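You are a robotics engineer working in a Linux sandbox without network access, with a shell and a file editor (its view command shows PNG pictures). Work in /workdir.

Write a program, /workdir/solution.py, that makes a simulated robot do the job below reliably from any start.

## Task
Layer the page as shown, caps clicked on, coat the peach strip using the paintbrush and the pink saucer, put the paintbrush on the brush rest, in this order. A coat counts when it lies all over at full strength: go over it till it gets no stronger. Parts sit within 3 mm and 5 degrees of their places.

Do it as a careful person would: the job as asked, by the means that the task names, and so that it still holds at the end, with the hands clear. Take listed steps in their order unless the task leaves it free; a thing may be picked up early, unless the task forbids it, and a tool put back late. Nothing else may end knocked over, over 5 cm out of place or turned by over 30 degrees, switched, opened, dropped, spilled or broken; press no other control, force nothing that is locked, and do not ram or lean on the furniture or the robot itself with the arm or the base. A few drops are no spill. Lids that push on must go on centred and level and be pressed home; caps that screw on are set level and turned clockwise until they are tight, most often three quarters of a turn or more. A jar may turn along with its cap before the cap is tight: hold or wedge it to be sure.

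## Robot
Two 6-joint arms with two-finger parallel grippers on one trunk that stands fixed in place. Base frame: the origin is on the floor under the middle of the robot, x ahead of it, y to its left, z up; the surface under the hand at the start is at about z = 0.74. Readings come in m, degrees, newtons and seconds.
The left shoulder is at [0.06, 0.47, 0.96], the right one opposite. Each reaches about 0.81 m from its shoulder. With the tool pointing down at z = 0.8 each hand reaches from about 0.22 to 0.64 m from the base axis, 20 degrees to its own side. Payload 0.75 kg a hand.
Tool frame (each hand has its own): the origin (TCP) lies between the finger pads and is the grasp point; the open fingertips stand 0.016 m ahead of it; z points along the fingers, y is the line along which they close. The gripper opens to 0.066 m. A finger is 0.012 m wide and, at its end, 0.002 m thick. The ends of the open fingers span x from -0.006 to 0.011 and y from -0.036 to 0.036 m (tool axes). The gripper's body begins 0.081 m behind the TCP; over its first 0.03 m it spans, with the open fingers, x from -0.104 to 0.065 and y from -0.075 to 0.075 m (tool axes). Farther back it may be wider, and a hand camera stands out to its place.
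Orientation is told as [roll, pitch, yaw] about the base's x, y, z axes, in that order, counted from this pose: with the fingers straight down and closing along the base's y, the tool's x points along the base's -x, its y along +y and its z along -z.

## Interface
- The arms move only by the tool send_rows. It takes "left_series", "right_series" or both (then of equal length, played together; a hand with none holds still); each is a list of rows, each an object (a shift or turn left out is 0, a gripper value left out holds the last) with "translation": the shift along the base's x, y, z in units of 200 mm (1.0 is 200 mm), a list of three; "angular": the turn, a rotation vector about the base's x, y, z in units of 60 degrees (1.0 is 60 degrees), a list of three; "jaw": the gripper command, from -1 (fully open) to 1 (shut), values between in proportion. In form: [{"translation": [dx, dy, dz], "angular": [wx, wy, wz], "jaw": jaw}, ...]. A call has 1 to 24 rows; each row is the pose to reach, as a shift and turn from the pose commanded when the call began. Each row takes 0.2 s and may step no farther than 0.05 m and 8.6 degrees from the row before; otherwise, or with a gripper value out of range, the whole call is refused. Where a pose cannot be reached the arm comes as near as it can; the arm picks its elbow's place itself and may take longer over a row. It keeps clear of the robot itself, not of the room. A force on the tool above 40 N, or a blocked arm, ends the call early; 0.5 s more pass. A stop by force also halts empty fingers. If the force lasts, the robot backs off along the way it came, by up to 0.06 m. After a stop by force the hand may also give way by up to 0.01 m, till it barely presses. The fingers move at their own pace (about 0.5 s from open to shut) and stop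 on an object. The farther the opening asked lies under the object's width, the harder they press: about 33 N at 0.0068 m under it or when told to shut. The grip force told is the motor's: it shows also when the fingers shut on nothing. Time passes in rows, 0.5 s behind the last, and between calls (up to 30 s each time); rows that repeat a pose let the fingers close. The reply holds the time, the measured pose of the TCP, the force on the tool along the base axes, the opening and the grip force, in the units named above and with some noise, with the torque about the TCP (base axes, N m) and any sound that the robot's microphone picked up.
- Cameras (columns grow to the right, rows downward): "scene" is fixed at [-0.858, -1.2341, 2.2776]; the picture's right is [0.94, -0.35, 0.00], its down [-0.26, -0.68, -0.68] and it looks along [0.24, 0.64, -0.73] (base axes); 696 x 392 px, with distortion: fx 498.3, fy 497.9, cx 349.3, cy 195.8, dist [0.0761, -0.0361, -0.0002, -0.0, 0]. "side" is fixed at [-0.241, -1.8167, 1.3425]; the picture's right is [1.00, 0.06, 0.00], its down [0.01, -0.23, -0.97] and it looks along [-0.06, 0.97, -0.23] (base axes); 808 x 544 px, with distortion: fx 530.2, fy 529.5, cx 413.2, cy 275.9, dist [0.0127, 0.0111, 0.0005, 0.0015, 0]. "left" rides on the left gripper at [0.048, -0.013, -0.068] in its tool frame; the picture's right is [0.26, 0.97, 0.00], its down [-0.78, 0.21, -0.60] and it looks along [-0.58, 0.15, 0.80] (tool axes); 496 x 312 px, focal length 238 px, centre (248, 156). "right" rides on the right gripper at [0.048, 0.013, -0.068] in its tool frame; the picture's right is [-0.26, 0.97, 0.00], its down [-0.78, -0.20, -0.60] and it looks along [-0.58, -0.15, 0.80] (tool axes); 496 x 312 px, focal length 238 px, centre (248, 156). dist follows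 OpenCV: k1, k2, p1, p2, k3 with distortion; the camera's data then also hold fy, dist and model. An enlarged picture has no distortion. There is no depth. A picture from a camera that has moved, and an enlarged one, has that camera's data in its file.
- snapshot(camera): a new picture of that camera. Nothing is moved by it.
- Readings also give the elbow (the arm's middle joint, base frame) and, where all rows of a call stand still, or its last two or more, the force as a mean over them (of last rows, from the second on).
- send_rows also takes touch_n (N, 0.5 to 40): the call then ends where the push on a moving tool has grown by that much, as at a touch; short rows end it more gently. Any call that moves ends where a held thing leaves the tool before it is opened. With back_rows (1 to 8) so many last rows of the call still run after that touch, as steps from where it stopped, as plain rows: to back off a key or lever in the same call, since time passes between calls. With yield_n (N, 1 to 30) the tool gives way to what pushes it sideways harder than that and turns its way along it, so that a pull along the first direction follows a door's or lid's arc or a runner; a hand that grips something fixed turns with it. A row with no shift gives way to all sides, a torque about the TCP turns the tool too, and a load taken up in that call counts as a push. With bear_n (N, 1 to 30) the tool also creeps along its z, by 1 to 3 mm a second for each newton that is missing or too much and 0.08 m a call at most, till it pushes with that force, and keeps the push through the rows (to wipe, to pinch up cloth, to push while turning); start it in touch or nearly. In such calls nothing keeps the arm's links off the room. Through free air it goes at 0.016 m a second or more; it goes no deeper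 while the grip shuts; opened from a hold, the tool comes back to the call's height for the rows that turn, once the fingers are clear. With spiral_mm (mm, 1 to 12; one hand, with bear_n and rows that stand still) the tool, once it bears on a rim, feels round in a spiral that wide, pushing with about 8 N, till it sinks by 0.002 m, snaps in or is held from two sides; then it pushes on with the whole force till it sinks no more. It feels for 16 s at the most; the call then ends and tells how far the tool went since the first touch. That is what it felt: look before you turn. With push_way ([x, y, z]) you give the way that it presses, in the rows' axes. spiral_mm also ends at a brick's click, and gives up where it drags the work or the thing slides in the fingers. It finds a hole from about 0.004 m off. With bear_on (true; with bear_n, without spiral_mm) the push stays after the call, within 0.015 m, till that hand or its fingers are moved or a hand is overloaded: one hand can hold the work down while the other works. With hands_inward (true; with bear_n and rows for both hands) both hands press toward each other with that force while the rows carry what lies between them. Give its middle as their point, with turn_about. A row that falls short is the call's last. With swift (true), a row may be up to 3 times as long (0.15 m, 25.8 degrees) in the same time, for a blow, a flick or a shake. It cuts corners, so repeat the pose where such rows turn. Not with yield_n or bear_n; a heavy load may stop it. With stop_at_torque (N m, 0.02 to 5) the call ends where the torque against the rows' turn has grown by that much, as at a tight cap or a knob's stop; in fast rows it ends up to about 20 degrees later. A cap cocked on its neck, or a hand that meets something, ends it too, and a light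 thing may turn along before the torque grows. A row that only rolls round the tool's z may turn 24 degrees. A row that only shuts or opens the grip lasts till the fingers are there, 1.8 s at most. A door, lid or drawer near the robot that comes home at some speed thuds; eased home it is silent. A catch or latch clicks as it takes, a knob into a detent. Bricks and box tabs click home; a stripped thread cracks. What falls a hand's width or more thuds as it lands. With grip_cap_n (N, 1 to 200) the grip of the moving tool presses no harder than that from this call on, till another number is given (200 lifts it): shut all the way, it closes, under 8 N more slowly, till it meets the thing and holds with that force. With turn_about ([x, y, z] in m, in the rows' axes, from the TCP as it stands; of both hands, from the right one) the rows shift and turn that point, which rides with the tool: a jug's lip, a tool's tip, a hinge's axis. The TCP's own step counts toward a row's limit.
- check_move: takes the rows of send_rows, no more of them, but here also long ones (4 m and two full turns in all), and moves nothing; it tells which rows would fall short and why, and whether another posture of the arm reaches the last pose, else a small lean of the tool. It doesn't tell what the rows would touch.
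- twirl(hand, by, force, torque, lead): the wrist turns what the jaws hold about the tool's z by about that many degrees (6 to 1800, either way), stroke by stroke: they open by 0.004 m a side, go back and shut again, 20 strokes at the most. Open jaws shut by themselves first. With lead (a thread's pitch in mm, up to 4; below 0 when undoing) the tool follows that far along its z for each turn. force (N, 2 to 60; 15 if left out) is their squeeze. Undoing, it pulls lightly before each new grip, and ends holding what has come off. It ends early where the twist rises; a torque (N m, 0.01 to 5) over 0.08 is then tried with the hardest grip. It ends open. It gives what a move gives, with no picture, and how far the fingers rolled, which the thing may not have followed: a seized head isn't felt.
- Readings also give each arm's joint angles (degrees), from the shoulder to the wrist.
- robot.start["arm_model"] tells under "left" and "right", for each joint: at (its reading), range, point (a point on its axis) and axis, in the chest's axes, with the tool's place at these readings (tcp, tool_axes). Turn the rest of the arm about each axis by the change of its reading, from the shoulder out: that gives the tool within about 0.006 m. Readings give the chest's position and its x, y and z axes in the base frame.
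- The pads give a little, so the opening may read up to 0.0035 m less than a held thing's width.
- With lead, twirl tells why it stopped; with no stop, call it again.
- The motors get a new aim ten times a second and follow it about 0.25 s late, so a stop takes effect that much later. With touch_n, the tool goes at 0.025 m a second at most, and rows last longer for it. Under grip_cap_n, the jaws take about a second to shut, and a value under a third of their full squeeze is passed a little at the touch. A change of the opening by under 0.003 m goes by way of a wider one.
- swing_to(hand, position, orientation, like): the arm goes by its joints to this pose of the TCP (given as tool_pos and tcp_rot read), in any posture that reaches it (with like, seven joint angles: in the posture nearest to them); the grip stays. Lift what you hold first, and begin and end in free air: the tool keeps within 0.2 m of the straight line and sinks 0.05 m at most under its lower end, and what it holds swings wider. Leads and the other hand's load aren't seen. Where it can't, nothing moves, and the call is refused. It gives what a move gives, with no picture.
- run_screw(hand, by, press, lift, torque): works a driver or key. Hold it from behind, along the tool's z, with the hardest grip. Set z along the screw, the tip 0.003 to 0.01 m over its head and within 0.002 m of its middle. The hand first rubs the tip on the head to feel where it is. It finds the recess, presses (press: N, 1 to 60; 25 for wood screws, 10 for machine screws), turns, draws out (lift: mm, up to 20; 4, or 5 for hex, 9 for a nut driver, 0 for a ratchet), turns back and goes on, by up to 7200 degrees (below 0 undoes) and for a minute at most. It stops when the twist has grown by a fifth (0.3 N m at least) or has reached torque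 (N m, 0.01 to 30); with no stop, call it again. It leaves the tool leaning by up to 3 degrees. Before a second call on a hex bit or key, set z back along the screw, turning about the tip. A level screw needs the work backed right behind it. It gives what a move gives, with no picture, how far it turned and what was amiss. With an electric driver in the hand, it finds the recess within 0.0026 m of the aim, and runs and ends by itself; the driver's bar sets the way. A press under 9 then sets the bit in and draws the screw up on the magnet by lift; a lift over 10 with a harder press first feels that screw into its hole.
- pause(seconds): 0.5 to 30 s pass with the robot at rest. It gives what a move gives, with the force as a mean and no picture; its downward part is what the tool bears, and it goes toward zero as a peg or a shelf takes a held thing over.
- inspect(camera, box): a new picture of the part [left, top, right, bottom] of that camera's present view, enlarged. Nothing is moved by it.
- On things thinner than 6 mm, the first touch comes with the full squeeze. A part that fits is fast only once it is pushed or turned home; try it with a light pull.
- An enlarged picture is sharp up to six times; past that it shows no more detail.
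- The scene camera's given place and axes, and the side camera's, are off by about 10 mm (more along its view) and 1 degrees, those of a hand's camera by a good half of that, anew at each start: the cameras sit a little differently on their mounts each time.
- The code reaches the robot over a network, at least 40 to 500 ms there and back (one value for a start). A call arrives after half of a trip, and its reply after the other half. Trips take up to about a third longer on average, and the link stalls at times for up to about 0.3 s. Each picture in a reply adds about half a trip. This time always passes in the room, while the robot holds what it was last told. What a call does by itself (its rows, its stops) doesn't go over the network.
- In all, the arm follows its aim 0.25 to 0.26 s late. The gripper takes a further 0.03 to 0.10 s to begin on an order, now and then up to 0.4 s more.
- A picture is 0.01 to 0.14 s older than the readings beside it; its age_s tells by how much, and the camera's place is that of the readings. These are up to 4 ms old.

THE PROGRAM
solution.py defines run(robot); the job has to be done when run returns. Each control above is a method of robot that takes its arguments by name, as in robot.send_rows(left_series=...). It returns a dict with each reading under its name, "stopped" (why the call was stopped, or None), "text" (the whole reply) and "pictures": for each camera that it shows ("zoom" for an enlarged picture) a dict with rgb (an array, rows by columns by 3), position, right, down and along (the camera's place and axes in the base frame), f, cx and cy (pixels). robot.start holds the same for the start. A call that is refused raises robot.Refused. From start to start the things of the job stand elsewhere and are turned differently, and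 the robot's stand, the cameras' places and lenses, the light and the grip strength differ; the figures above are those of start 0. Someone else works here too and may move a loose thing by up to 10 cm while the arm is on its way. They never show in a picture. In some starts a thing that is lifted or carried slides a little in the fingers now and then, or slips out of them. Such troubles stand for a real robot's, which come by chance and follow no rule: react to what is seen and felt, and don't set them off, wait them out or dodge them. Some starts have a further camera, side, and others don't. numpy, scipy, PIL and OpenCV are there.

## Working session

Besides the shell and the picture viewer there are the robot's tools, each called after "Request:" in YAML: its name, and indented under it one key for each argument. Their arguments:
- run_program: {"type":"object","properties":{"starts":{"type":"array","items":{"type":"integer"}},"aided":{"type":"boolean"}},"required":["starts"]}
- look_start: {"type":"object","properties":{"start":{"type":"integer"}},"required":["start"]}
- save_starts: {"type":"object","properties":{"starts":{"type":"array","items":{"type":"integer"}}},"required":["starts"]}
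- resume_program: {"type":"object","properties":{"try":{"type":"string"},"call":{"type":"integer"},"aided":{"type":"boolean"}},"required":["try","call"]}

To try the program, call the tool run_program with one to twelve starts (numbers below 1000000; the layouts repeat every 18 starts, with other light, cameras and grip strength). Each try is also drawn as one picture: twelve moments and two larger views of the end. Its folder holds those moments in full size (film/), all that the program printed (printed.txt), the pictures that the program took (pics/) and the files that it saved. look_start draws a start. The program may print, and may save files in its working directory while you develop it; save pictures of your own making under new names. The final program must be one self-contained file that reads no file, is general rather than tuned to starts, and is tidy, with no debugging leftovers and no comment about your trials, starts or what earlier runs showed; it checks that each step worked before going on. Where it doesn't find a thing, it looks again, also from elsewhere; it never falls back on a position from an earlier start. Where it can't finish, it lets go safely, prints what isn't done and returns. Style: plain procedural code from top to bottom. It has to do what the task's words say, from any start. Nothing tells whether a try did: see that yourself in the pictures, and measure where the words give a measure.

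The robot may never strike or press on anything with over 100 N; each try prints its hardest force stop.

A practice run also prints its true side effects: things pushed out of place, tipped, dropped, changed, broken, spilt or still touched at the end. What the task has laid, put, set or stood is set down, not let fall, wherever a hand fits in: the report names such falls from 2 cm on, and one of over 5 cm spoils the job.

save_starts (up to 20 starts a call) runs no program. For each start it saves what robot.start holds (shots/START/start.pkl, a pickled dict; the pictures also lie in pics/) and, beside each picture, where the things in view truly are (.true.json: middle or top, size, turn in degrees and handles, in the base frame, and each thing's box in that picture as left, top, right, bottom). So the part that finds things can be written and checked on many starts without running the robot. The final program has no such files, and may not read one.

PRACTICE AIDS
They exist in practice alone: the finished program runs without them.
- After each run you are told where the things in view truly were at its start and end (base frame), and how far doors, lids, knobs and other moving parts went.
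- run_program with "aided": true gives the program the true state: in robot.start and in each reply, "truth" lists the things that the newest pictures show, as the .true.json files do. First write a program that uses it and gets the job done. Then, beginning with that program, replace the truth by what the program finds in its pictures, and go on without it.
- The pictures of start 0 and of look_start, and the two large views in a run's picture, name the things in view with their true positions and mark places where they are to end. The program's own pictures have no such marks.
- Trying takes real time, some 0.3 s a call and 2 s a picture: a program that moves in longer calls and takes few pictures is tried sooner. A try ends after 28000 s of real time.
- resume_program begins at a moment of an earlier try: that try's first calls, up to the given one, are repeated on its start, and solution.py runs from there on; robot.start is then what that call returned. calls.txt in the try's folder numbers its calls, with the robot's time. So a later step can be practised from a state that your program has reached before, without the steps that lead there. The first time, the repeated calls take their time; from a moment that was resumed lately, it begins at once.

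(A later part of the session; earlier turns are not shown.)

View /workdir/view/m_r0.png

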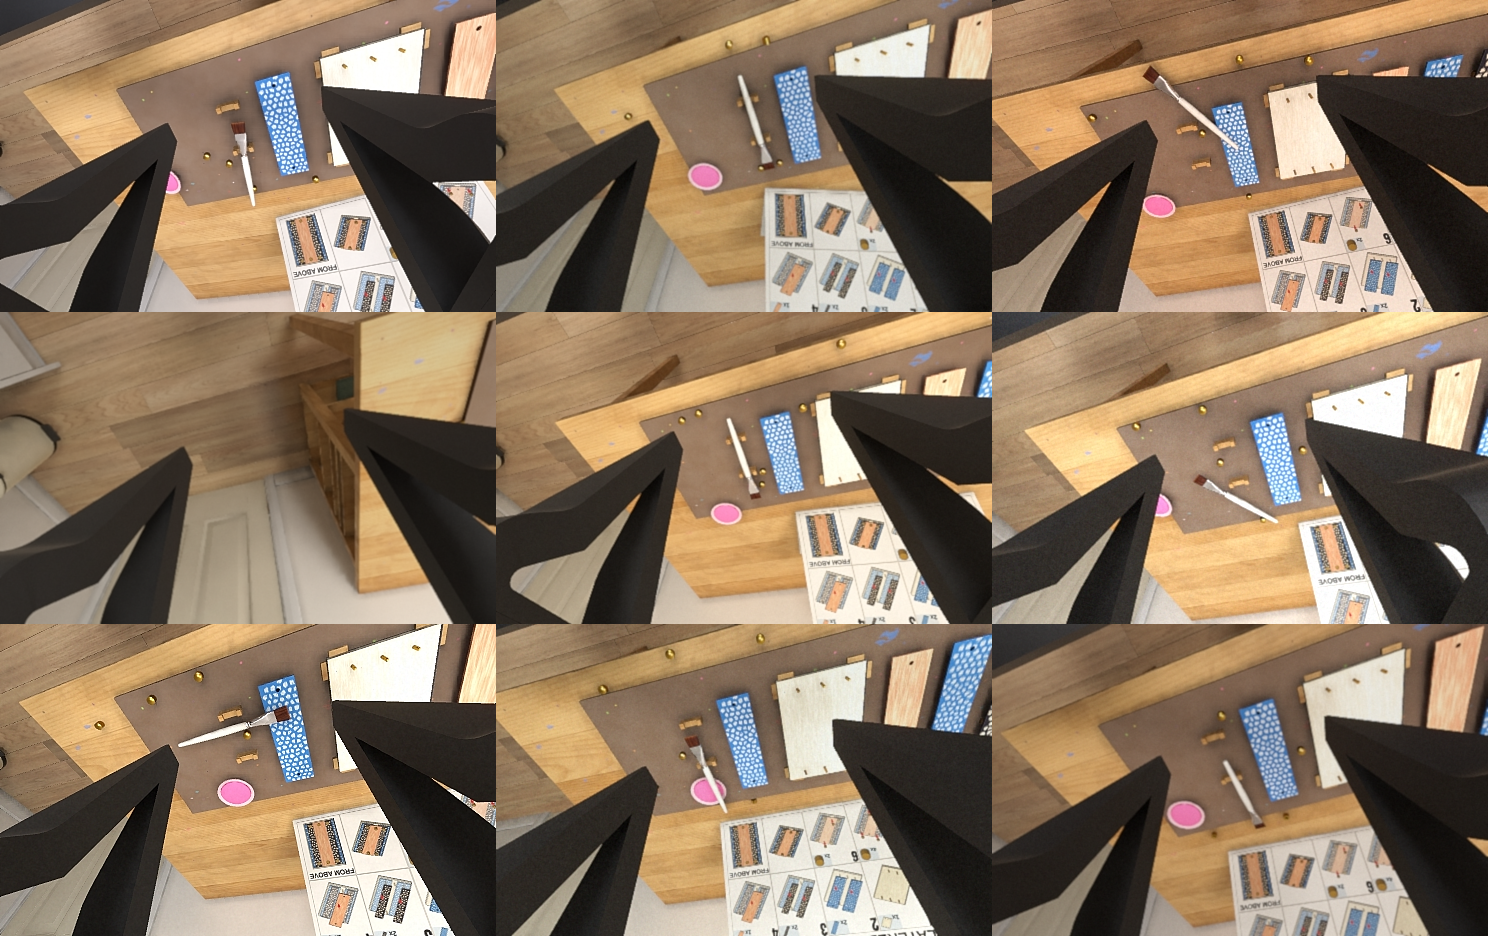

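View /workdir/view/m_l0.png

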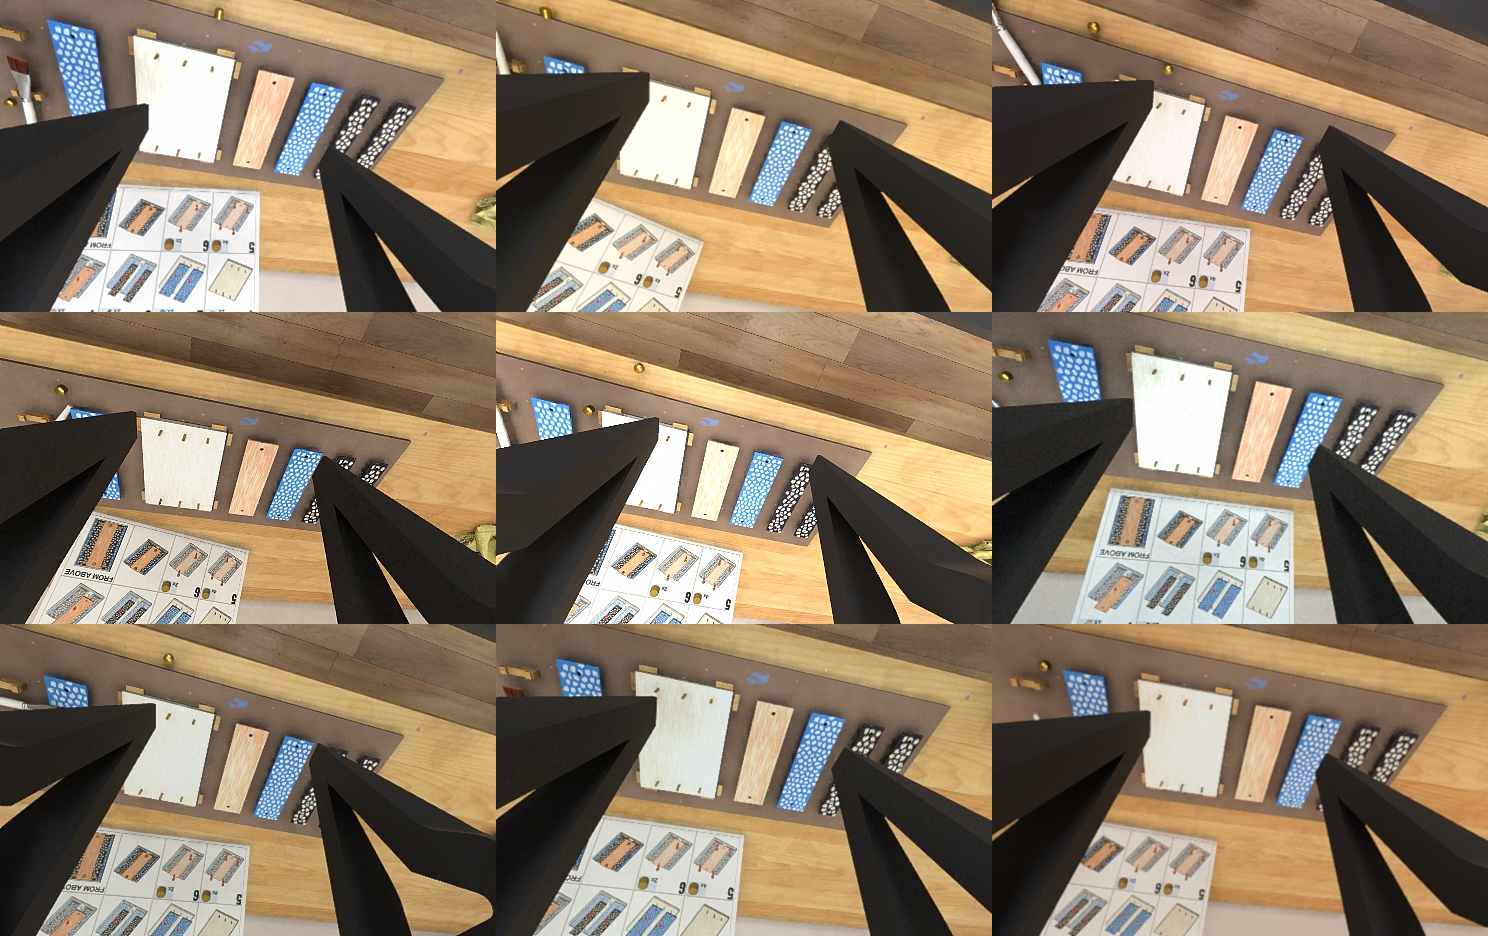

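```bash
cd /workdir; python3 -c "
import pickle,numpy as np
from scipy.spatial.transform import Rotation as R
np.set_printoptions(precision=4,suppress=True,linewidth=200)
for s in range(18):
    d=pickle.load(open(f'shots/{s}/start.pkl','rb'))
    print('==',s,d['chest position'],d['left_tool_pos'],d['left_tcp_rot'],d['right_tool_pos'],d['right_tcp_rot'],d['left_gripper_width'], list(d['pictures']))
    for h in ('left','right'):
        p=d['pictures'][h]
        Rt=R.from_euler('xyz',d[h+'_tcp_rot'],degrees=True).as_matrix()@np.diag([-1,1,-1.])
        print('  ',h,p['rgb'].shape,p['f'],p['cx'],p['cy'],p.get('dist'),Rt.T@(p['position']-d[h+'_tool_pos']),Rt.T@p['along'],Rt.T@p['right'])
    p=d['pictures']['scene']; print('   scene',p['position'],p['f'],p['rgb'].shape)
    if 'side' in d['pictures']:
        p=d['pictures']['side']; print('   side',p['position'],p['f'],p['rgb'].shape)
"
cat > solution.py <<'E'
import numpy as np, cv2
def run(robot):
    r=robot.inspect(camera='scene',box=[540,60,660,180])
    print(r['text'])
    r=robot.inspect(camera='side',box=[660,230,808,350])
    r=robot.inspect(camera='scene',box=[440,95,610,245])
    r=robot.inspect(camera='left',box=[60,180,280,312])
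    r=robot.inspect(camera='left',box=[120,20,250,180])
    r=robot.inspect(camera='left',box=[230,50,430,190])
    r=robot.inspect(camera='right',box=[160,60,330,210])
    print({k:(v if k!='rgb' else v.shape) for k,v in r['pictures']['zoom'].items()})
    r=robot.inspect(camera='right',box=[270,190,440,312])
    r=robot.snapshot(camera='right')
    print(r.keys(), r['text'])
E
```

```text
== 0 [-0.0, 0.0002, 0.9599] [0.2658, 0.1143, 1.0699] [0.8, 0.4, -0.2] [0.2716, -0.097, 1.0697] [-0.8, 0.4, 0.2] 0.066 ['scene', 'right', 'left', 'side']
   left (312, 496, 3) 238.0 248.0 156.0 None [ 0.0475 -0.0126 -0.0678] [-0.5759  0.1534  0.803 ] [ 0.2562  0.9667 -0.0009]
   right (312, 496, 3) 238.0 248.0 156.0 None [ 0.0477  0.0128 -0.0685] [-0.5762 -0.1517  0.8031] [-0.2549  0.9669 -0.0003]
   scene [-0.858  -1.2341  2.2776] 498.3 (392, 696, 3)
   side [-0.241  -1.8167  1.3425] 530.2 (544, 808, 3)
== 1 [0.0, -0.0001, 0.96] [0.27, 0.1029, 1.069] [0.8, 0.5, -0.2] [0.2967, -0.1922, 1.1158] [-0.5, 0.5, 0.1] 0.0659 ['scene', 'right', 'left', 'side']
   left (312, 496, 3) 238.0 248.0 156.0 None [ 0.0477 -0.0128 -0.0679] [-0.5767  0.1537  0.8024] [ 0.2564  0.9665 -0.0009]
   right (312, 496, 3) 238.0 248.0 156.0 None [ 0.0473  0.0131 -0.0683] [-0.5772 -0.1525  0.8022] [-0.2553  0.9669  0.0002]
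   scene [0.1962 1.2832 2.2222] 515.3 (392, 696, 3)
   side [0.4508 1.2641 1.2793] 503.0 (544, 808, 3)
== 2 [-0.0001, -0.0, 0.9601] [0.2712, 0.099, 1.0695] [0.8, 0.5, -0.2] [0.2644, -0.1163, 1.0998] [-0.7, 0.3, 0.2] 0.066 ['scene', 'right', 'left', 'side']
   left (312, 496, 3) 238.0 248.0 156.0 None [ 0.0473 -0.0127 -0.0677] [-0.5779  0.1504  0.8021] [0.2558 0.9668 0.0029]
   right (312, 496, 3) 238.0 248.0 156.0 None [ 0.0473  0.0131 -0.0682] [-0.5773 -0.1552  0.8016] [-0.2562  0.9666  0.0026]
   scene [-0.0776 -1.3114  1.7259] 374.3 (392, 696, 3)
   side [-0.3689 -1.8544  1.2807] 504.5 (544, 808, 3)
== 3 [0.0001, 0.0, 0.96] [0.2692, 0.1052, 1.0703] [0.7, 0.4, -0.2] [0.3249, -0.7186, 1.0608] [1.1, 1.2, -0.1] 0.066 ['scene', 'right', 'left', 'side']
   left (312, 496, 3) 238.0 248.0 156.0 None [ 0.0473 -0.0127 -0.0675] [-0.5754  0.1523  0.8035] [0.2568 0.9665 0.0008]
   right (312, 496, 3) 238.0 248.0 156.0 None [ 0.0479  0.0129 -0.0684] [-0.5758 -0.1531  0.8031] [-0.2565  0.9665  0.0002]
   scene [-0.024   0.7695  2.2147] 395.9 (392, 696, 3)
   side [0.3535 1.2686 1.2279] 442.5 (544, 808, 3)
== 4 [0.0, 0.0001, 0.96] [0.2794, 0.0739, 1.0695] [0.8, 0.4, -0.2] [0.292, -0.1992, 1.109] [-0.6, 0.5, 0.2] 0.066 ['scene', 'right', 'left', 'side']
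   left (312, 496, 3) 238.0 248.0 156.0 None [ 0.0474 -0.0126 -0.0675] [-0.5758  0.1546  0.8028] [ 0.2573  0.9663 -0.0015]
   right (312, 496, 3) 238.0 248.0 156.0 None [ 0.0479  0.0124 -0.0681] [-0.5763 -0.1518  0.803 ] [-0.2559  0.9668 -0.0009]
   scene [0.1438 1.2338 1.7159] 423.3 (392, 696, 3)
   side [-0.5006 -1.7769  1.6702] 528.5 (544, 808, 3)
== 5 [0.0002, -0.0001, 0.96] [0.3182, 0.1546, 1.0701] [0.7, 0.5, -0.1] [0.2829, -0.0567, 1.0694] [-0.7, 0.3, 0.2] 0.066 ['scene', 'right', 'left', 'side']
   left (312, 496, 3) 238.0 248.0 156.0 None [ 0.0476 -0.0125 -0.0674] [-0.5769  0.1533  0.8023] [0.257  0.9664 0.0001]
   right (312, 496, 3) 238.0 248.0 156.0 None [ 0.0475  0.0121 -0.0684] [-0.5771 -0.1525  0.8023] [-0.2551  0.9669  0.0002]
   scene [-0.7234  1.1894  1.8478] 401.8 (392, 696, 3)
   side [-0.1501  1.5071  1.1916] 445.4 (544, 808, 3)
== 6 [-0.0, 0.0001, 0.9599] [0.2783, 0.0769, 1.0692] [0.9, 0.5, -0.2] [0.3172, -0.1543, 1.0705] [-0.4, 0.7, 0.3] 0.066 ['scene', 'right', 'left', 'side']
   left (312, 496, 3) 238.0 248.0 156.0 None [ 0.0474 -0.0128 -0.0677] [-0.577   0.1516  0.8025] [0.2546 0.967  0.0004]
   right (312, 496, 3) 238.0 248.0 156.0 None [ 0.0474  0.0124 -0.068 ] [-0.5761 -0.1547  0.8026] [-0.2576  0.9663  0.0014]
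   scene [-0.5607 -1.193   1.9299] 394.4 (392, 696, 3)
   side [-0.2803 -1.8454  1.4551] 539.4 (544, 808, 3)
== 7 [-0.0001, 0.0001, 0.96] [0.2788, 0.0753, 1.069] [0.9, 0.5, -0.2] [0.2632, -0.1193, 1.1168] [-0.6, 0.5, 0.3] 0.066 ['scene', 'right', 'left', 'side']
   left (312, 496, 3) 238.0 248.0 156.0 None [ 0.0478 -0.0128 -0.0679] [-0.5784  0.1532  0.8012] [0.2564 0.9666 0.0002]
   right (312, 496, 3) 238.0 248.0 156.0 None [ 0.0474  0.013  -0.068 ] [-0.5787 -0.1521  0.8012] [-0.2564  0.9666 -0.0018]
   scene [-0.441  -0.9958  2.1052] 387.5 (392, 696, 3)
   side [ 0.0027 -1.3736  1.4654] 412.4 (544, 808, 3)
== 8 [0.0001, 0.0001, 0.9599] [0.2605, 0.126, 1.0697] [0.8, 0.4, -0.1] [0.2698, -0.1023, 1.0701] [-0.8, 0.4, 0.2] 0.066 ['scene', 'right', 'left', 'side']
   left (312, 496, 3) 238.0 248.0 156.0 None [ 0.0474 -0.0126 -0.0677] [-0.577   0.1521  0.8024] [0.255  0.9669 0.0001]
   right (312, 496, 3) 238.0 248.0 156.0 None [ 0.0478  0.012  -0.0682] [-0.5771 -0.1525  0.8023] [-0.2555  0.9668  0.    ]
   scene [-0.582  -1.1168  1.9853] 384.3 (392, 696, 3)
   side [-0.3084 -1.8274  1.3833] 524.2 (544, 808, 3)
== 9 [0.0, -0.0001, 0.9601] [0.3041, 0.1802, 1.0989] [0.5, 0.5, -0.1] [0.2799, -0.0698, 1.0693] [-0.8, 0.3, 0.2] 0.066 ['scene', 'right', 'left', 'side']
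   left (312, 496, 3) 238.0 248.0 156.0 None [ 0.0476 -0.0124 -0.0675] [-0.5763  0.1539  0.8025] [ 0.2576  0.9663 -0.0003]
   right (312, 496, 3) 238.0 248.0 156.0 None [ 0.0483  0.0128 -0.067 ] [-0.5769 -0.152   0.8025] [-0.2541  0.9671  0.0006]
   scene [-1.0135 -1.7898  2.0857] 515.3 (392, 696, 3)
   side [-0.0326 -1.3408  1.3875] 420.7 (544, 808, 3)
== 10 [-0.0, 0.0001, 0.9602] [0.3097, 0.1713, 1.0953] [0.7, 0.6, -0.1] [0.273, -0.0929, 1.0696] [-0.7, 0.4, 0.2] 0.066 ['scene', 'right', 'left', 'side']
   left (312, 496, 3) 238.0 248.0 156.0 None [ 0.0475 -0.0126 -0.0675] [-0.578   0.1513  0.8018] [0.2543 0.9671 0.0009]
   right (312, 496, 3) 238.0 248.0 156.0 None [ 0.048   0.0126 -0.0683] [-0.5764 -0.1543  0.8023] [-0.257   0.9664  0.0012]
   scene [-0.66    1.2337  1.7735] 399.3 (392, 696, 3)
   side [-0.2838 -1.4077  1.4325] 432.2 (544, 808, 3)
== 11 [0.0001, 0.0, 0.9601] [0.2617, 0.1231, 1.0701] [0.7, 0.5, -0.1] [0.2779, -0.0786, 1.091] [-0.7, 0.4, 0.3] 0.0661 ['scene', 'right', 'left', 'side']
   left (312, 496, 3) 238.0 248.0 156.0 None [ 0.0477 -0.0123 -0.0678] [-0.5778  0.1529  0.8016] [0.2564 0.9666 0.0004]
   right (312, 496, 3) 238.0 248.0 156.0 None [ 0.0481  0.0123 -0.0681] [-0.5767 -0.1536  0.8024] [-0.2569  0.9664  0.0005]
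   scene [-0.0501 -1.15    1.928 ] 373.7 (392, 696, 3)
   side [ 0.0324 -1.4433  1.2728] 406.0 (544, 808, 3)
== 12 [0.0, -0.0, 0.9602] [0.2795, 0.0688, 1.0696] [0.7, 0.5, -0.3] [0.3022, -0.1834, 1.112] [-0.7, 0.5, 0.1] 0.066 ['scene', 'right', 'left', 'side']
   left (312, 496, 3) 238.0 248.0 156.0 None [ 0.0475 -0.013  -0.0675] [-0.575   0.1529  0.8036] [ 0.2561  0.9668 -0.0005]
   right (312, 496, 3) 238.0 248.0 156.0 None [ 0.0474  0.0131 -0.0684] [-0.575  -0.1524  0.8038] [-0.2564  0.9665 -0.0001]
   scene [-0.4457 -1.0396  2.1173] 398.4 (392, 696, 3)
   side [-0.2316 -1.4617  1.5269] 421.6 (544, 808, 3)
== 13 [-0.0001, -0.0001, 0.96] [0.2978, 0.2943, 1.1123] [0.5, 0.6, 0.0] [0.2859, -0.0376, 1.0685] [-1.0, 0.4, 0.3] 0.066 ['scene', 'right', 'left', 'side']
   left (312, 496, 3) 238.0 248.0 156.0 None [ 0.0476 -0.0128 -0.0675] [-0.5765  0.1538  0.8025] [ 0.2566  0.9664 -0.0009]
   right (312, 496, 3) 238.0 248.0 156.0 None [ 0.0471  0.0127 -0.0682] [-0.5758 -0.1517  0.8034] [-0.2555  0.9668 -0.0007]
   scene [-0.3892  1.4733  1.7054] 425.0 (392, 696, 3)
   side [-0.1794 -1.3338  1.3942] 408.7 (544, 808, 3)
== 14 [-0.0002, -0.0001, 0.9599] [0.3894, 0.2967, 1.0708] [0.3, 0.7, -0.1] [0.2834, -0.0531, 1.069] [-0.9, 0.4, 0.3] 0.066 ['scene', 'right', 'left', 'side']
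   left (312, 496, 3) 238.0 248.0 156.0 None [ 0.0476 -0.0124 -0.0674] [-0.5767  0.1531  0.8025] [0.2569 0.9665 0.0003]
   right (312, 496, 3) 238.0 248.0 156.0 None [ 0.0475  0.0122 -0.0685] [-0.5765 -0.1524  0.8027] [-0.2554  0.9669  0.0001]
   scene [-0.157   1.1234  2.1044] 421.3 (392, 696, 3)
   side [ 0.0966 -1.249   1.4129] 411.7 (544, 808, 3)
== 15 [-0.0, 0.0001, 0.9599] [0.2843, 0.0497, 1.0695] [0.9, 0.4, -0.2] [0.306, -0.177, 1.0707] [-0.7, 0.5, 0.2] 0.066 ['scene', 'right', 'left', 'side']
   left (312, 496, 3) 238.0 248.0 156.0 None [ 0.0473 -0.0128 -0.0677] [-0.5778  0.1529  0.8017] [ 0.2554  0.9668 -0.0003]
   right (312, 496, 3) 238.0 248.0 156.0 None [ 0.0478  0.0129 -0.068 ] [-0.578  -0.1519  0.8018] [-0.2568  0.9666 -0.002 ]
   scene [-1.3946  0.7968  2.2335] 515.3 (392, 696, 3)
   side [-0.072  -1.8504  1.4988] 534.8 (544, 808, 3)
== 16 [-0.0002, -0.0001, 0.9599] [0.2638, 0.1179, 1.0701] [0.7, 0.5, -0.2] [0.2668, -0.111, 1.0699] [-0.8, 0.5, 0.2] 0.0659 ['scene', 'right', 'left', 'side']
   left (312, 496, 3) 238.0 248.0 156.0 None [ 0.0476 -0.0126 -0.0676] [-0.5752  0.1526  0.8036] [0.2569 0.9664 0.0003]
   right (312, 496, 3) 238.0 248.0 156.0 None [ 0.0476  0.0122 -0.068 ] [-0.5761 -0.1519  0.803 ] [-0.2542  0.9671  0.0005]
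   scene [-0.0916 -1.2736  1.7246] 376.3 (392, 696, 3)
   side [-0.1585  1.3743  1.5602] 475.5 (544, 808, 3)
== 17 [0.0001, -0.0, 0.96] [0.2859, 0.0354, 1.0692] [0.8, 0.5, -0.3] [0.407, -0.3166, 1.0705] [-0.4, 0.7, 0.1] 0.0661 ['scene', 'right', 'left', 'side']
   left (312, 496, 3) 238.0 248.0 156.0 None [ 0.0474 -0.0125 -0.0674] [-0.5779  0.1517  0.8019] [0.2553 0.9669 0.0009]
   right (312, 496, 3) 238.0 248.0 156.0 None [ 0.0481  0.0127 -0.0682] [-0.5771 -0.1526  0.8023] [-0.2561  0.9667 -0.0003]
   scene [-0.5327  1.2197  2.2799] 496.0 (392, 696, 3)
   side [0.3903 1.1893 1.2321] 494.5 (544, 808, 3)
```

Request:
run_program:
  starts: [0]
  aided: true

```text
start 0: the program ran to its end; ended at 3 s after 9 calls; force stops 0; side effects: none; picture: runs/002_start0/film.png
truly, at the start (base frame, m): blue strip middle [0.44, 0.275, 0.763], turned -90.0 degrees; blue strip middle [0.44, -0.1, 0.763], turned -90.0 degrees; black strip middle [0.44, 0.355, 0.763], turned -90.0 degrees; black strip middle [0.44, 0.425, 0.763], turned -90.0 degrees; peach strip middle [0.44, 0.188, 0.763], turned -90.0 degrees; post cap middle [0.461, -0.264, 0.755], turned 53.0 degrees; post cap middle [0.576, -0.062, 0.755], turned -141.0 degrees; post cap middle [0.283, 0.088, 0.747], turned 86.0 degrees; post cap middle [0.49, -0.226, 0.755], turned -106.0 degrees; post cap middle [0.407, -0.405, 0.746], turned 103.0 degrees; paintbrush middle [0.514, -0.193, 0.769], turned 171.0 degrees; pink saucer middle [0.496, -0.38, 0.753], turned 12.0 degrees; brush rest top [0.415, -0.185, 0.765], turned 90.0 degrees; paintbrush bristles middle [0.41, -0.177, 0.773], turned to 0.1 degrees (shut -45.0, open 45.0); journal with brass posts middle [0.44, 0.05, 0.765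], turned -90.0 degrees; brown work board middle [0.44, 0.05, 0.755], turned -90.0 degrees
truly, at the end (base frame, m): blue strip middle [0.44, 0.275, 0.763], turned -90.0 degrees; blue strip middle [0.44, -0.1, 0.763], turned -90.0 degrees; black strip middle [0.44, 0.355, 0.763], turned -90.0 degrees; black strip middle [0.44, 0.425, 0.763], turned -90.0 degrees; peach strip middle [0.44, 0.188, 0.763], turned -90.0 degrees; post cap middle [0.461, -0.264, 0.755], turned 53.0 degrees; post cap middle [0.576, -0.062, 0.755], turned -141.0 degrees; post cap middle [0.283, 0.088, 0.747], turned 86.0 degrees; post cap middle [0.49, -0.226, 0.755], turned -106.0 degrees; post cap middle [0.407, -0.405, 0.746], turned 103.0 degrees; paintbrush middle [0.514, -0.193, 0.769], turned 171.0 degrees; pink saucer middle [0.496, -0.38, 0.753], turned 12.0 degrees; brush rest top [0.415, -0.185, 0.765], turned 90.0 degrees; paintbrush bristles middle [0.41, -0.177, 0.773], turned to 0.1 degrees (shut -45.0, open 45.0); journal with brass posts middle [0.44, 0.05, 0.765], turned -90.0 degrees; brown work board middle [0.44, 0.05, 0.755], turned -90.0 degrees
truly, parts that move: paintbrush bristles turns from -45 (shut) to 45 (open) degrees: 0.1 at the start, 0.1 to 0.1 on the way, 0.1 at the end
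3.29 times; it has an f, cx and cy of its own
{'position': array([ 0.2241, -0.0836,  1.1385]), 'right': array([ 0.2514,  0.9677, -0.0166]), 'down': array([ 0.7821, -0.1931,  0.5925]), 'along': array([ 0.5702, -0.1619, -0.8054]), 'f': 495.1, 'cx': 254.2, 'cy': 199.7, 'age_s': 0.026, 'rgb': (312, 496, 3)}
dict_keys(['stopped', 'text', 'taken', 'truth', 'pictures']) taken
```

```bash
cd /workdir; ls -R runs/002_start0; cat runs/002_start0/printed.txt; cat runs/002_start0/calls.txt; cd runs/002_start0/pics; python3 -c "
import cv2,glob,numpy as np
fs=sorted(glob.glob('*zoom*.png'))
print(fs,[cv2.imread(f).shape for f in fs])
"
```

```text
runs/002_start0:
calls.txt
film
film.png
pics
printed.txt
solution.py

runs/002_start0/film:
00_0s.png
01_0s.png
02_0s.png
03_0s.png
04_0s.png
05_0s.png
06_3s.png
07_3s.png
08_3s.png
09_3s.png
10_3s.png
11_3s.png

runs/002_start0/pics:
000_left.json
000_left.png
000_right.json
000_right.png
000_scene.json
000_scene.png
000_side.json
000_side.png
001_zoom.json
001_zoom.png
002_zoom.json
002_zoom.png
003_zoom.json
003_zoom.png
004_zoom.json
004_zoom.png
005_zoom.json
005_zoom.png
006_zoom.json
006_zoom.png
007_zoom.json
007_zoom.png
008_zoom.json
008_zoom.png
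009_right.json
009_right.png
3.29 times; it has an f, cx and cy of its own
{'position': array([ 0.2241, -0.0836,  1.1385]), 'right': array([ 0.2514,  0.9677, -0.0166]), 'down': array([ 0.7821, -0.1931,  0.5925]), 'along': array([ 0.5702, -0.1619, -0.8054]), 'f': 495.1, 'cx': 254.2, 'cy': 199.7, 'age_s': 0.026, 'rgb': (312, 496, 3)}
dict_keys(['stopped', 'text', 'taken', 'truth', 'pictures']) taken
1 0.1 s inspect
2 0.5 s inspect
3 0.8 s inspect
4 1.2 s inspect
5 1.5 s inspect
6 1.9 s inspect
7 2.2 s inspect
8 2.6 s inspect
9 2.9 s snapshot
['001_zoom.png', '002_zoom.png', '003_zoom.png', '004_zoom.png', '005_zoom.png', '006_zoom.png', '007_zoom.png', '008_zoom.png'] [(390, 696, 3), (545, 808, 3), (390, 696, 3), (312, 496, 3), (312, 496, 3), (312, 496, 3), (312, 496, 3), (312, 496, 3)]
```

View /workdir/runs/002_start0/pics/001_zoom.png

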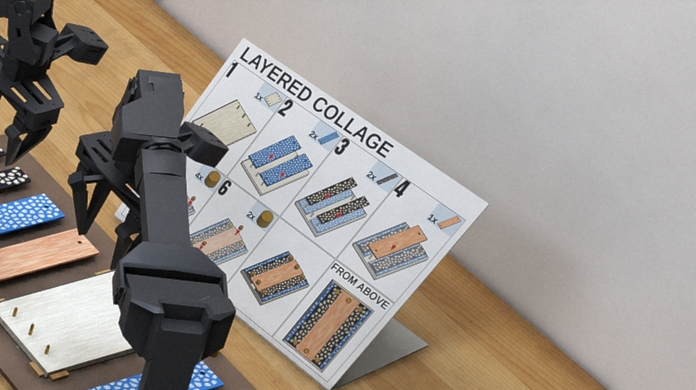

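```bash
cd /workdir/runs/002_start0/pics; cat 00[1-8]_zoom.json; python3 -c "
import cv2,glob,numpy as np
ims=[cv2.imread(f'00{i}_zoom.png') for i in range(4,9)]
ims[0]=ims[0][::-1,::-1];ims[4]=ims[4][::-1,::-1]
ims.append(ims[0]*0)
cv2.imwrite('/workdir/view/a.png',cv2.resize(np.vstack([np.hstack(ims[i*2:i*2+2]) for i in range(3)]),None,fx=1.4,fy=1.4,interpolation=cv2.INTER_CUBIC))
"
```

```text
{"position": [-0.858, -1.2341, 2.2776], "right": [0.9357, -0.3528, 0.0], "down": [-0.2572, -0.6823, -0.6843], "along": [0.2414, 0.6403, -0.7292], "f": 1638.2, "cx": -450.0, "cy": 440.2, "age_s": 0.092}{"position": [-0.241, -1.8167, 1.3425], "right": [0.9981, 0.0611, 0.0], "down": [0.0143, -0.2345, -0.972], "along": [-0.0594, 0.9702, -0.2349], "f": 2417.1, "cx": -1043.4, "cy": 208.6, "age_s": 0.086}{"position": [-0.858, -1.2341, 2.2776], "right": [0.9357, -0.3528, 0.0], "down": [-0.2572, -0.6823, -0.6843], "along": [0.2414, 0.6403, -0.7292], "f": 1298.9, "cx": -103.5, "cy": 261.5, "age_s": 0.108}{"position": [0.2188, 0.101, 1.1377], "right": [-0.2527, 0.9674, 0.0166], "down": [0.7805, 0.1937, 0.5944], "along": [0.5718, 0.1632, -0.804], "f": 536.6, "cx": 423.9, "cy": -39.7, "age_s": 0.026}{"position": [0.2188, 0.101, 1.1377], "right": [-0.2527, 0.9674, 0.0166], "down": [0.7805, 0.1937, 0.5944], "along": [0.5718, 0.1632, -0.804], "f": 464.1, "cx": 370.9, "cy": 265.2, "age_s": 0.034}{"position": [0.2188, 0.101, 1.1377], "right": [-0.2527, 0.9674, 0.0166], "down": [0.7805, 0.1936, 0.5944], "along": [0.5718, 0.1632, -0.804], "f": 530.5, "cx": 65.3, "cy": 236.2, "age_s": 0.038}{"position": [0.2241, -0.0836, 1.1385], "right": [0.2514, 0.9677, -0.0166], "down": [0.7821, -0.1931, 0.5925], "along": [0.5702, -0.1619, -0.8054], "f": 495.1, "cx": 254.2, "cy": 199.7, "age_s": 0.026}{"position":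 [0.2241, -0.0835, 1.1386], "right": [0.2514, 0.9677, -0.0166], "down": [0.7821, -0.1931, 0.5925], "along": [0.5702, -0.1619, -0.8054], "f": 608.7, "cx": -25.6, "cy": -87.0, "age_s": 0.041}
```

View /workdir/view/a.png

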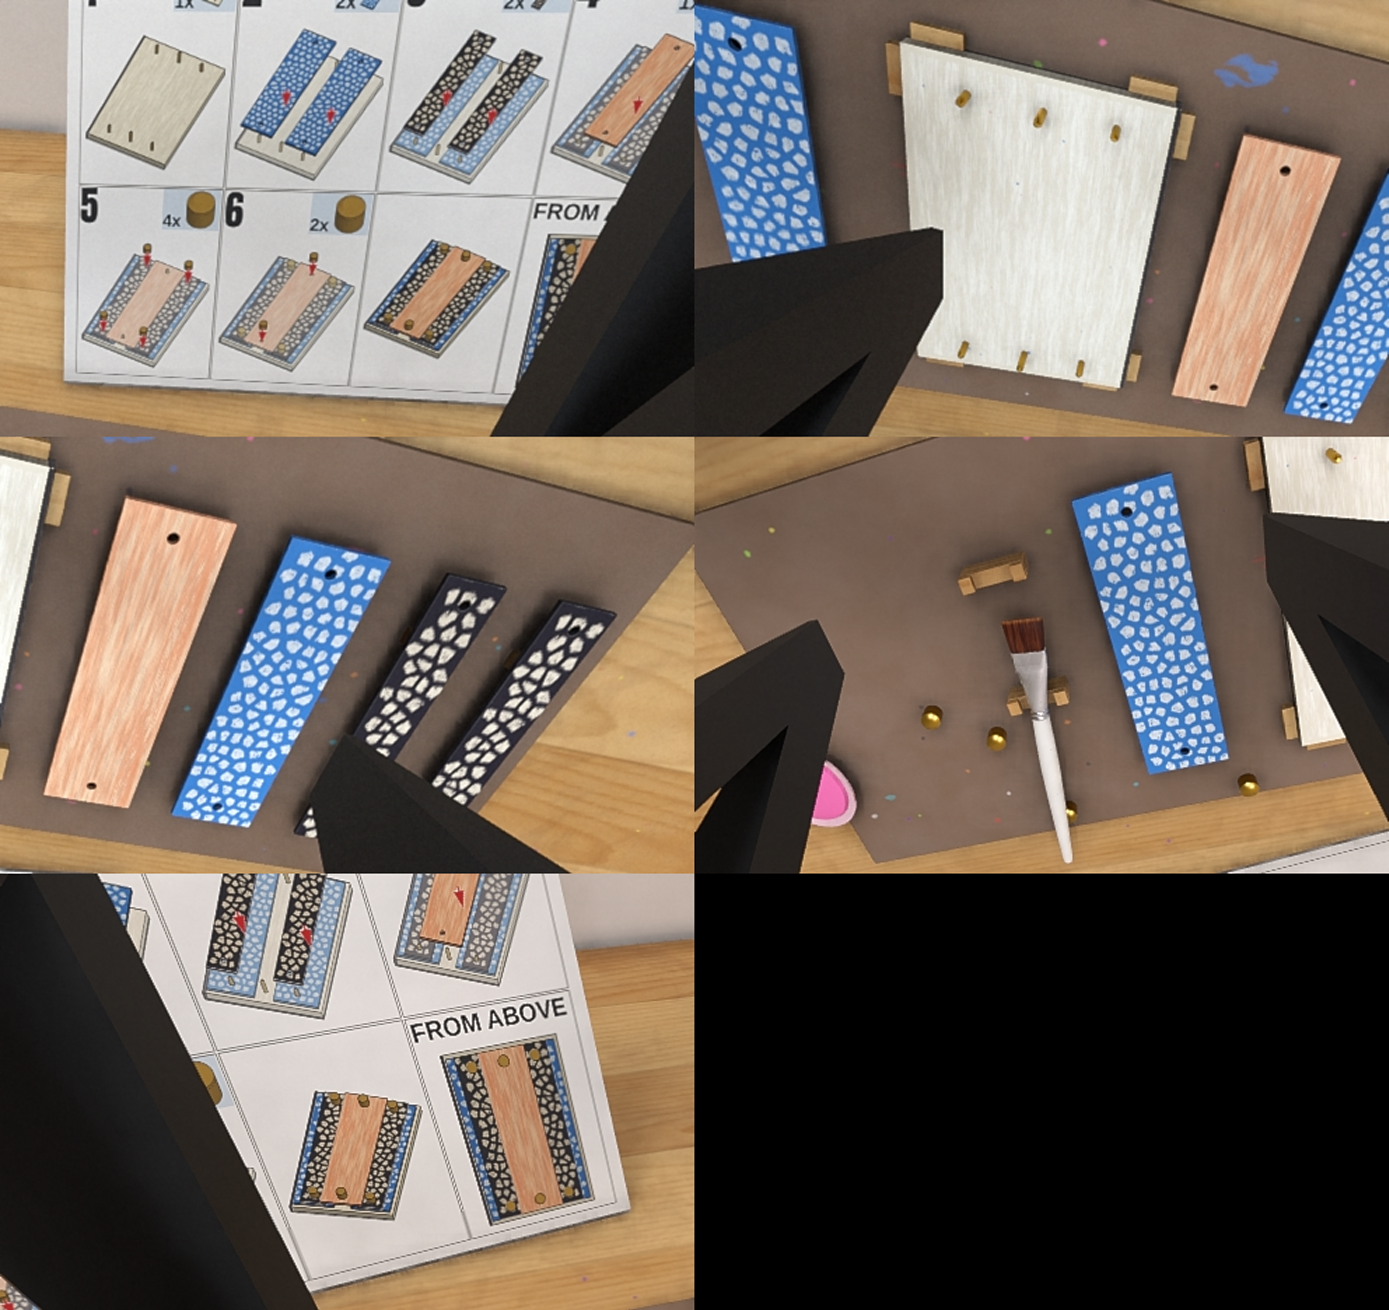

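Request:
save_starts:
  starts: [18,19,20,21,22,26,36,1000,54321]

```text
shots/18: start.pkl, pics/000_scene.true.json, pics/000_right.true.json, pics/000_left.true.json, pics/000_side.true.json
shots/19: start.pkl, pics/000_scene.true.json, pics/000_right.true.json, pics/000_left.true.json, pics/000_side.true.json
shots/20: start.pkl, pics/000_scene.true.json, pics/000_right.true.json, pics/000_left.true.json, pics/000_side.true.json
shots/21: start.pkl, pics/000_scene.true.json, pics/000_right.true.json, pics/000_left.true.json, pics/000_side.true.json
shots/22: start.pkl, pics/000_scene.true.json, pics/000_right.true.json, pics/000_left.true.json, pics/000_side.true.json
shots/26: start.pkl, pics/000_scene.true.json, pics/000_right.true.json, pics/000_left.true.json, pics/000_side.true.json
shots/36: start.pkl, pics/000_scene.true.json, pics/000_right.true.json, pics/000_left.true.json, pics/000_side.true.json
shots/1000: start.pkl, pics/000_scene.true.json, pics/000_right.true.json, pics/000_left.true.json, pics/000_side.true.json
shots/54321: start.pkl, pics/000_scene.true.json, pics/000_right.true.json, pics/000_left.true.json, pics/000_side.true.json
```

```bash
cd /workdir; python3 -c "
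import json,glob
for s in [0,18,36,1,19,8,26,10,1000,15,54321]:
    seen={}
    print('==',s,s%18, sorted(p.split('_')[-1] for p in glob.glob(f'shots/{s}/pics/*.png')))
    for f in glob.glob(f'shots/{s}/pics/*.true.json'):
        for t in json.load(open(f))['things']:
            k=(t['name'],tuple(t.get('centre',t.get('top'))))
            seen[k]=t
    print('  ',[(k[0][:5],k[1][:2],seen[k].get('tilt')) for k in sorted(seen) if k[0] in('post cap','paintbrush','pink saucer','journal with brass posts')])
"
cat > solution.py <<'E'
import numpy as np, cv2, time, pickle
from scipy.spatial.transform import Rotation as Rot
def run(robot):
    t=time.time()
    r=robot.send_rows(left_series=[{'translation':[0.02*i,0,-0.04*i]} for i in range(1,11)])
    print(time.time()-t, r.keys(), list(r['pictures'])); print(r['text'])
    print([ (x['name']) for x in r['truth']] if isinstance(r['truth'],list) else r['truth'])
    t=time.time()
    r=robot.pause(seconds=1)
    print(time.time()-t, r.keys()); print(r['text'])
    t=time.time()
    r=robot.check_move(left_series=[{'translation':[0.1*i,-0.1*i,-0.1*i]} for i in range(1,11)])
    print(time.time()-t, r)
    t=time.time()
    r=robot.swing_to(hand='right',position=[0.35,-0.15,0.9],orientation=[0,-20,30])
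    print(time.time()-t, r.keys()); print(r['text'])
    r=robot.send_rows(right_series=[{'translation':[0,0,0],'jaw':1}]*3)
    print(time.time()-t, r.keys(), list(r['pictures'])); print(r['text'])
    r=robot.send_rows(right_series=[{'translation':[0,0,0.01],'jaw':1}]*3,left_series=[{'translation':[0,0,0.01],'jaw':1}]*3)
    print(time.time()-t, r.keys(), list(r['pictures'])); print(r['text'])
E
```

```text
== 0 0 ['left.png', 'right.png', 'scene.png', 'side.png']
   [('journ', (0.44, 0.05), 0), ('paint', (0.514, -0.193), 3), ('pink ', (0.496, -0.38), 14), ('post ', (0.283, 0.088), 89), ('post ', (0.407, -0.405), 0), ('post ', (0.461, -0.264), 0), ('post ', (0.49, -0.226), 0), ('post ', (0.576, -0.062), 0)]
== 18 0 ['left.png', 'right.png', 'scene.png', 'side.png']
   [('journ', (0.44, 0.05), 0), ('paint', (0.514, -0.192), 3), ('pink ', (0.496, -0.38), 14), ('post ', (0.283, 0.088), 89), ('post ', (0.407, -0.405), 0), ('post ', (0.461, -0.264), 0), ('post ', (0.49, -0.226), 0), ('post ', (0.569, -0.196), 0), ('post ', (0.576, -0.062), 0)]
== 36 0 ['left.png', 'right.png', 'scene.png', 'side.png']
   [('journ', (0.44, 0.05), 0), ('paint', (0.514, -0.192), 3), ('pink ', (0.496, -0.38), 14), ('post ', (0.407, -0.405), 0), ('post ', (0.461, -0.264), 0), ('post ', (0.49, -0.226), 0), ('post ', (0.569, -0.196), 0), ('post ', (0.576, -0.062), 0)]
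== 1 1 ['left.png', 'right.png', 'scene.png', 'side.png']
   [('journ', (0.49, 0.0), 0), ('paint', (0.467, -0.235), 1), ('pink ', (0.575, -0.388), 0), ('post ', (0.322, -0.239), 0), ('post ', (0.333, -0.177), 87), ('post ', (0.389, -0.484), 0), ('post ', (0.586, -0.211), 0), ('post ', (0.589, -0.256), 0)]
== 19 1 ['left.png', 'right.png', 'scene.png', 'side.png']
   [('journ', (0.49, 0.0), 0), ('paint', (0.467, -0.235), 1), ('pink ', (0.575, -0.388), 0), ('post ', (0.322, -0.239), 0), ('post ', (0.333, -0.177), 87), ('post ', (0.389, -0.484), 0), ('post ', (0.484, -0.098), 0), ('post ', (0.586, -0.211), 0), ('post ', (0.589, -0.256), 0)]
== 8 8 ['left.png', 'right.png', 'scene.png', 'side.png']
   [('journ', (0.44, 0.05), 0), ('paint', (0.509, -0.177), 8), ('pink ', (0.523, -0.314), 0), ('post ', (0.342, -0.16), 0), ('post ', (0.442, -0.427), 0), ('post ', (0.45, -0.047), 0), ('post ', (0.5, -0.435), 0), ('post ', (0.609, -0.109), 180), ('post ', (0.611, -0.286), 180)]
== 26 8 ['left.png', 'right.png', 'scene.png', 'side.png']
   [('journ', (0.44, 0.05), 0), ('paint', (0.509, -0.177), 8), ('pink ', (0.523, -0.314), 0), ('post ', (0.342, -0.16), 0), ('post ', (0.45, -0.047), 0), ('post ', (0.609, -0.109), 180), ('post ', (0.611, -0.286), 180)]
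== 10 10 ['left.png', 'right.png', 'scene.png', 'side.png']
   [('journ', (0.49, 0.1), 0), ('paint', (0.467, -0.135), 1), ('pink ', (0.441, -0.41), 0), ('post ', (0.307, -0.286), 0), ('post ', (0.322, -0.182), 180), ('post ', (0.363, 0.017), 0), ('post ', (0.426, -0.168), 0), ('post ', (0.557, 0.001), 0), ('post ', (0.605, -0.196), 0)]
== 1000 10 ['left.png', 'right.png', 'scene.png', 'side.png']
   [('journ', (0.49, 0.1), 0), ('paint', (0.467, -0.135), 1), ('pink ', (0.441, -0.41), 0), ('post ', (0.307, -0.286), 0), ('post ', (0.322, -0.182), 180), ('post ', (0.363, 0.017), 0), ('post ', (0.426, -0.168), 0), ('post ', (0.557, 0.001), 0), ('post ', (0.605, -0.196), 0)]
== 15 15 ['left.png', 'right.png', 'scene.png', 'side.png']
   [('journ', (0.44, -0.05), 0), ('paint', (0.477, -0.254), 8), ('pink ', (0.534, -0.426), 0), ('post ', (0.259, -0.385), 0), ('post ', (0.297, -0.28), 0), ('post ', (0.312, -0.227), 0), ('post ', (0.334, -0.529), 0), ('post ', (0.581, -0.184), 0), ('post ', (0.584, -0.153), 0)]
== 54321 15 ['left.png', 'right.png', 'scene.png', 'side.png']
   [('journ', (0.44, -0.05), 0), ('paint', (0.477, -0.254), 8), ('pink ', (0.534, -0.426), 0), ('post ', (0.259, -0.385), 0), ('post ', (0.297, -0.28), 0), ('post ', (0.312, -0.227), 0), ('post ', (0.334, -0.529), 0), ('post ', (0.581, -0.184), 0), ('post ', (0.584, -0.153), 0)]
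```

Request:
run_program:
  starts: [0]
  aided: true

```text
start 0: the program ran to its end; ended at 10 s after 6 calls; force stops 0; side effects: none; picture: runs/004_start0/film.png
truly, at the start (base frame, m): blue strip middle [0.44, 0.275, 0.763], turned -90.0 degrees; blue strip middle [0.44, -0.1, 0.763], turned -90.0 degrees; black strip middle [0.44, 0.355, 0.763], turned -90.0 degrees; black strip middle [0.44, 0.425, 0.763], turned -90.0 degrees; peach strip middle [0.44, 0.188, 0.763], turned -90.0 degrees; post cap middle [0.461, -0.264, 0.755], turned 53.0 degrees; post cap middle [0.576, -0.062, 0.755], turned -141.0 degrees; post cap middle [0.283, 0.088, 0.747], turned 86.0 degrees; post cap middle [0.49, -0.226, 0.755], turned -106.0 degrees; post cap middle [0.407, -0.405, 0.746], turned 103.0 degrees; paintbrush middle [0.514, -0.193, 0.769], turned 171.0 degrees; pink saucer middle [0.496, -0.38, 0.753], turned 12.0 degrees; brush rest top [0.415, -0.185, 0.765], turned 90.0 degrees; paintbrush bristles middle [0.41, -0.177, 0.773], turned to 0.1 degrees (shut -45.0, open 45.0); journal with brass posts middle [0.44, 0.05, 0.765], turned -90.0 degrees; brown work board middle [0.44, 0.05, 0.755], turned -90.0 degrees
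truly, at the end (base frame, m): blue strip middle [0.44, 0.275, 0.763], turned -90.0 degrees; blue strip middle [0.44, -0.1, 0.763], turned -90.0 degrees; black strip middle [0.44, 0.355, 0.763], turned -90.0 degrees; black strip middle [0.44, 0.425, 0.763], turned -90.0 degrees; peach strip middle [0.44, 0.188, 0.763], turned -90.0 degrees; post cap middle [0.461, -0.264, 0.755], turned 53.0 degrees; post cap middle [0.283, 0.088, 0.747], turned 86.0 degrees; post cap middle [0.49, -0.226, 0.755], turned -106.0 degrees; post cap middle [0.407, -0.405, 0.746], turned 103.0 degrees; paintbrush middle [0.514, -0.193, 0.769], turned 171.0 degrees; pink saucer middle [0.496, -0.38, 0.753], turned 12.0 degrees; brush rest top [0.415, -0.185, 0.765], turned 90.0 degrees; paintbrush bristles middle [0.41, -0.177, 0.773], turned to 0.1 degrees (shut -45.0, open 45.0); journal with brass posts middle [0.44, 0.05, 0.765], turned -90.0 degrees; brown work board middle [0.44, 0.05, 0.755], turned -90.0 degrees; leaflet middle [0.751, 0.047, 0.873], turned -83.0 degrees
truly, parts that move: paintbrush bristles turns from -45 (shut) to 45 (open) degrees: 0.1 at the start, 0.1 to 0.1 on the way, 0.1 at the end
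ht_gripper_width', 'right_finger_force', 'right_joint angles', 'right_elbow', "right joints allow a turn about the tool's z of", 'chest position', 'chest axes', 'truth', 'pictures']) []
clock: 8.5
left_tool_pos: [0.3042, 0.1146, 0.9923]
left_tcp_rot: [0.5, 0.2, -0.1]
left_ft_force: [0.3, -0.2, 1.0]
left_mean force: [-0.25, 0.01, 0.66]
left_wrist_torque: [0.08, 0.06, -0.01]
left_gripper_width: 0.066
left_finger_force: 0.1
left_joint angles: [55.5, 15.1, 0.0, 82.9, -0.1, 82.4, 55.4]
left_elbow: [0.137, 0.358, 1.2341]
right_tool_pos: [0.3477, -0.1515, 0.8887]
right_tcp_rot: [-0.5, -18.4, 30.3]
right_ft_force: [0.5, 2.0, -1.4]
right_mean force: [1.11, 1.82, -0.89]
right_wrist_torque: [0.03, -0.03, 0.01]
right_gripper_width: 0.0
right_finger_force: 25.6
right_joint angles: [51.1, 11.7, 0.0, 111.4, -10.6, 40.4, 27.9]
right_elbow: [0.1351, -0.377, 1.2419]
right joints allow a turn about the tool's z of: [140.0, -200.0]
chest position: [-0.0, 0.0002, 0.9599]
chest axes: [[1.0, 0.0, 0.0], [0.0, 1.0, 0.0], [0.0, 0.0, 1.0]]
3.576267719268799 dict_keys(['stopped', 'text', 'clock', 'left_tool_pos', 'left_tcp_rot', 'left_ft_force', 'left_mean force', 'left_wrist_torque', 'left_gripper_width', 'left_finger_force', 'left_joint angles', 'left_elbow', 'right_tool_pos', 'right_tcp_rot', 'right_ft_force', 'right_mean force', 'right_wrist_torque', 'right_gripper_width', 'right_finger_force', 'right_joint angles', 'right_elbow', "left joints allow a turn about the tool's z of", "right joints allow a turn about the tool's z of", 'chest position', 'chest axes', 'truth', 'pictures']) []
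clock: 9.9
left_tool_pos: [0.3048, 0.1157, 0.9919]
left_tcp_rot: [0.7, 0.3, -0.1]
left_ft_force: [-1.3, 2.7, -1.6]
left_mean force: [-1.98, 2.63, -1.27]
left_wrist_torque: [-0.05, -0.04, -0.01]
left_gripper_width: 0.0
left_finger_force: 26.0
left_joint angles: [55.4, 15.2, 0.0, 82.9, -0.1, 82.6, 55.2]
left_elbow: [0.137, 0.358, 1.2341]
right_tool_pos: [0.3472, -0.1522, 0.8889]
right_tcp_rot: [-0.5, -18.2, 30.4]
right_ft_force: [0.4, 2.0, -1.8]
right_mean force: [0.93, 1.64, -1.57]
right_wrist_torque: [0.04, -0.06, 0.03]
right_gripper_width: 0.0
right_finger_force: 26.0
right_joint angles: [51.1, 11.6, 0.0, 111.4, -10.5, 40.6, 27.8]
right_elbow: [0.1341, -0.3779, 1.2421]
left joints allow a turn about the tool's z of: [230.0, -120.0]
right joints allow a turn about the tool's z of: [140.0, -200.0]
chest position: [-0.0, 0.0002, 0.9599]
chest axes: [[1.0, 0.0, 0.0], [0.0, 1.0, 0.0], [0.0, 0.0, 1.0]]
```

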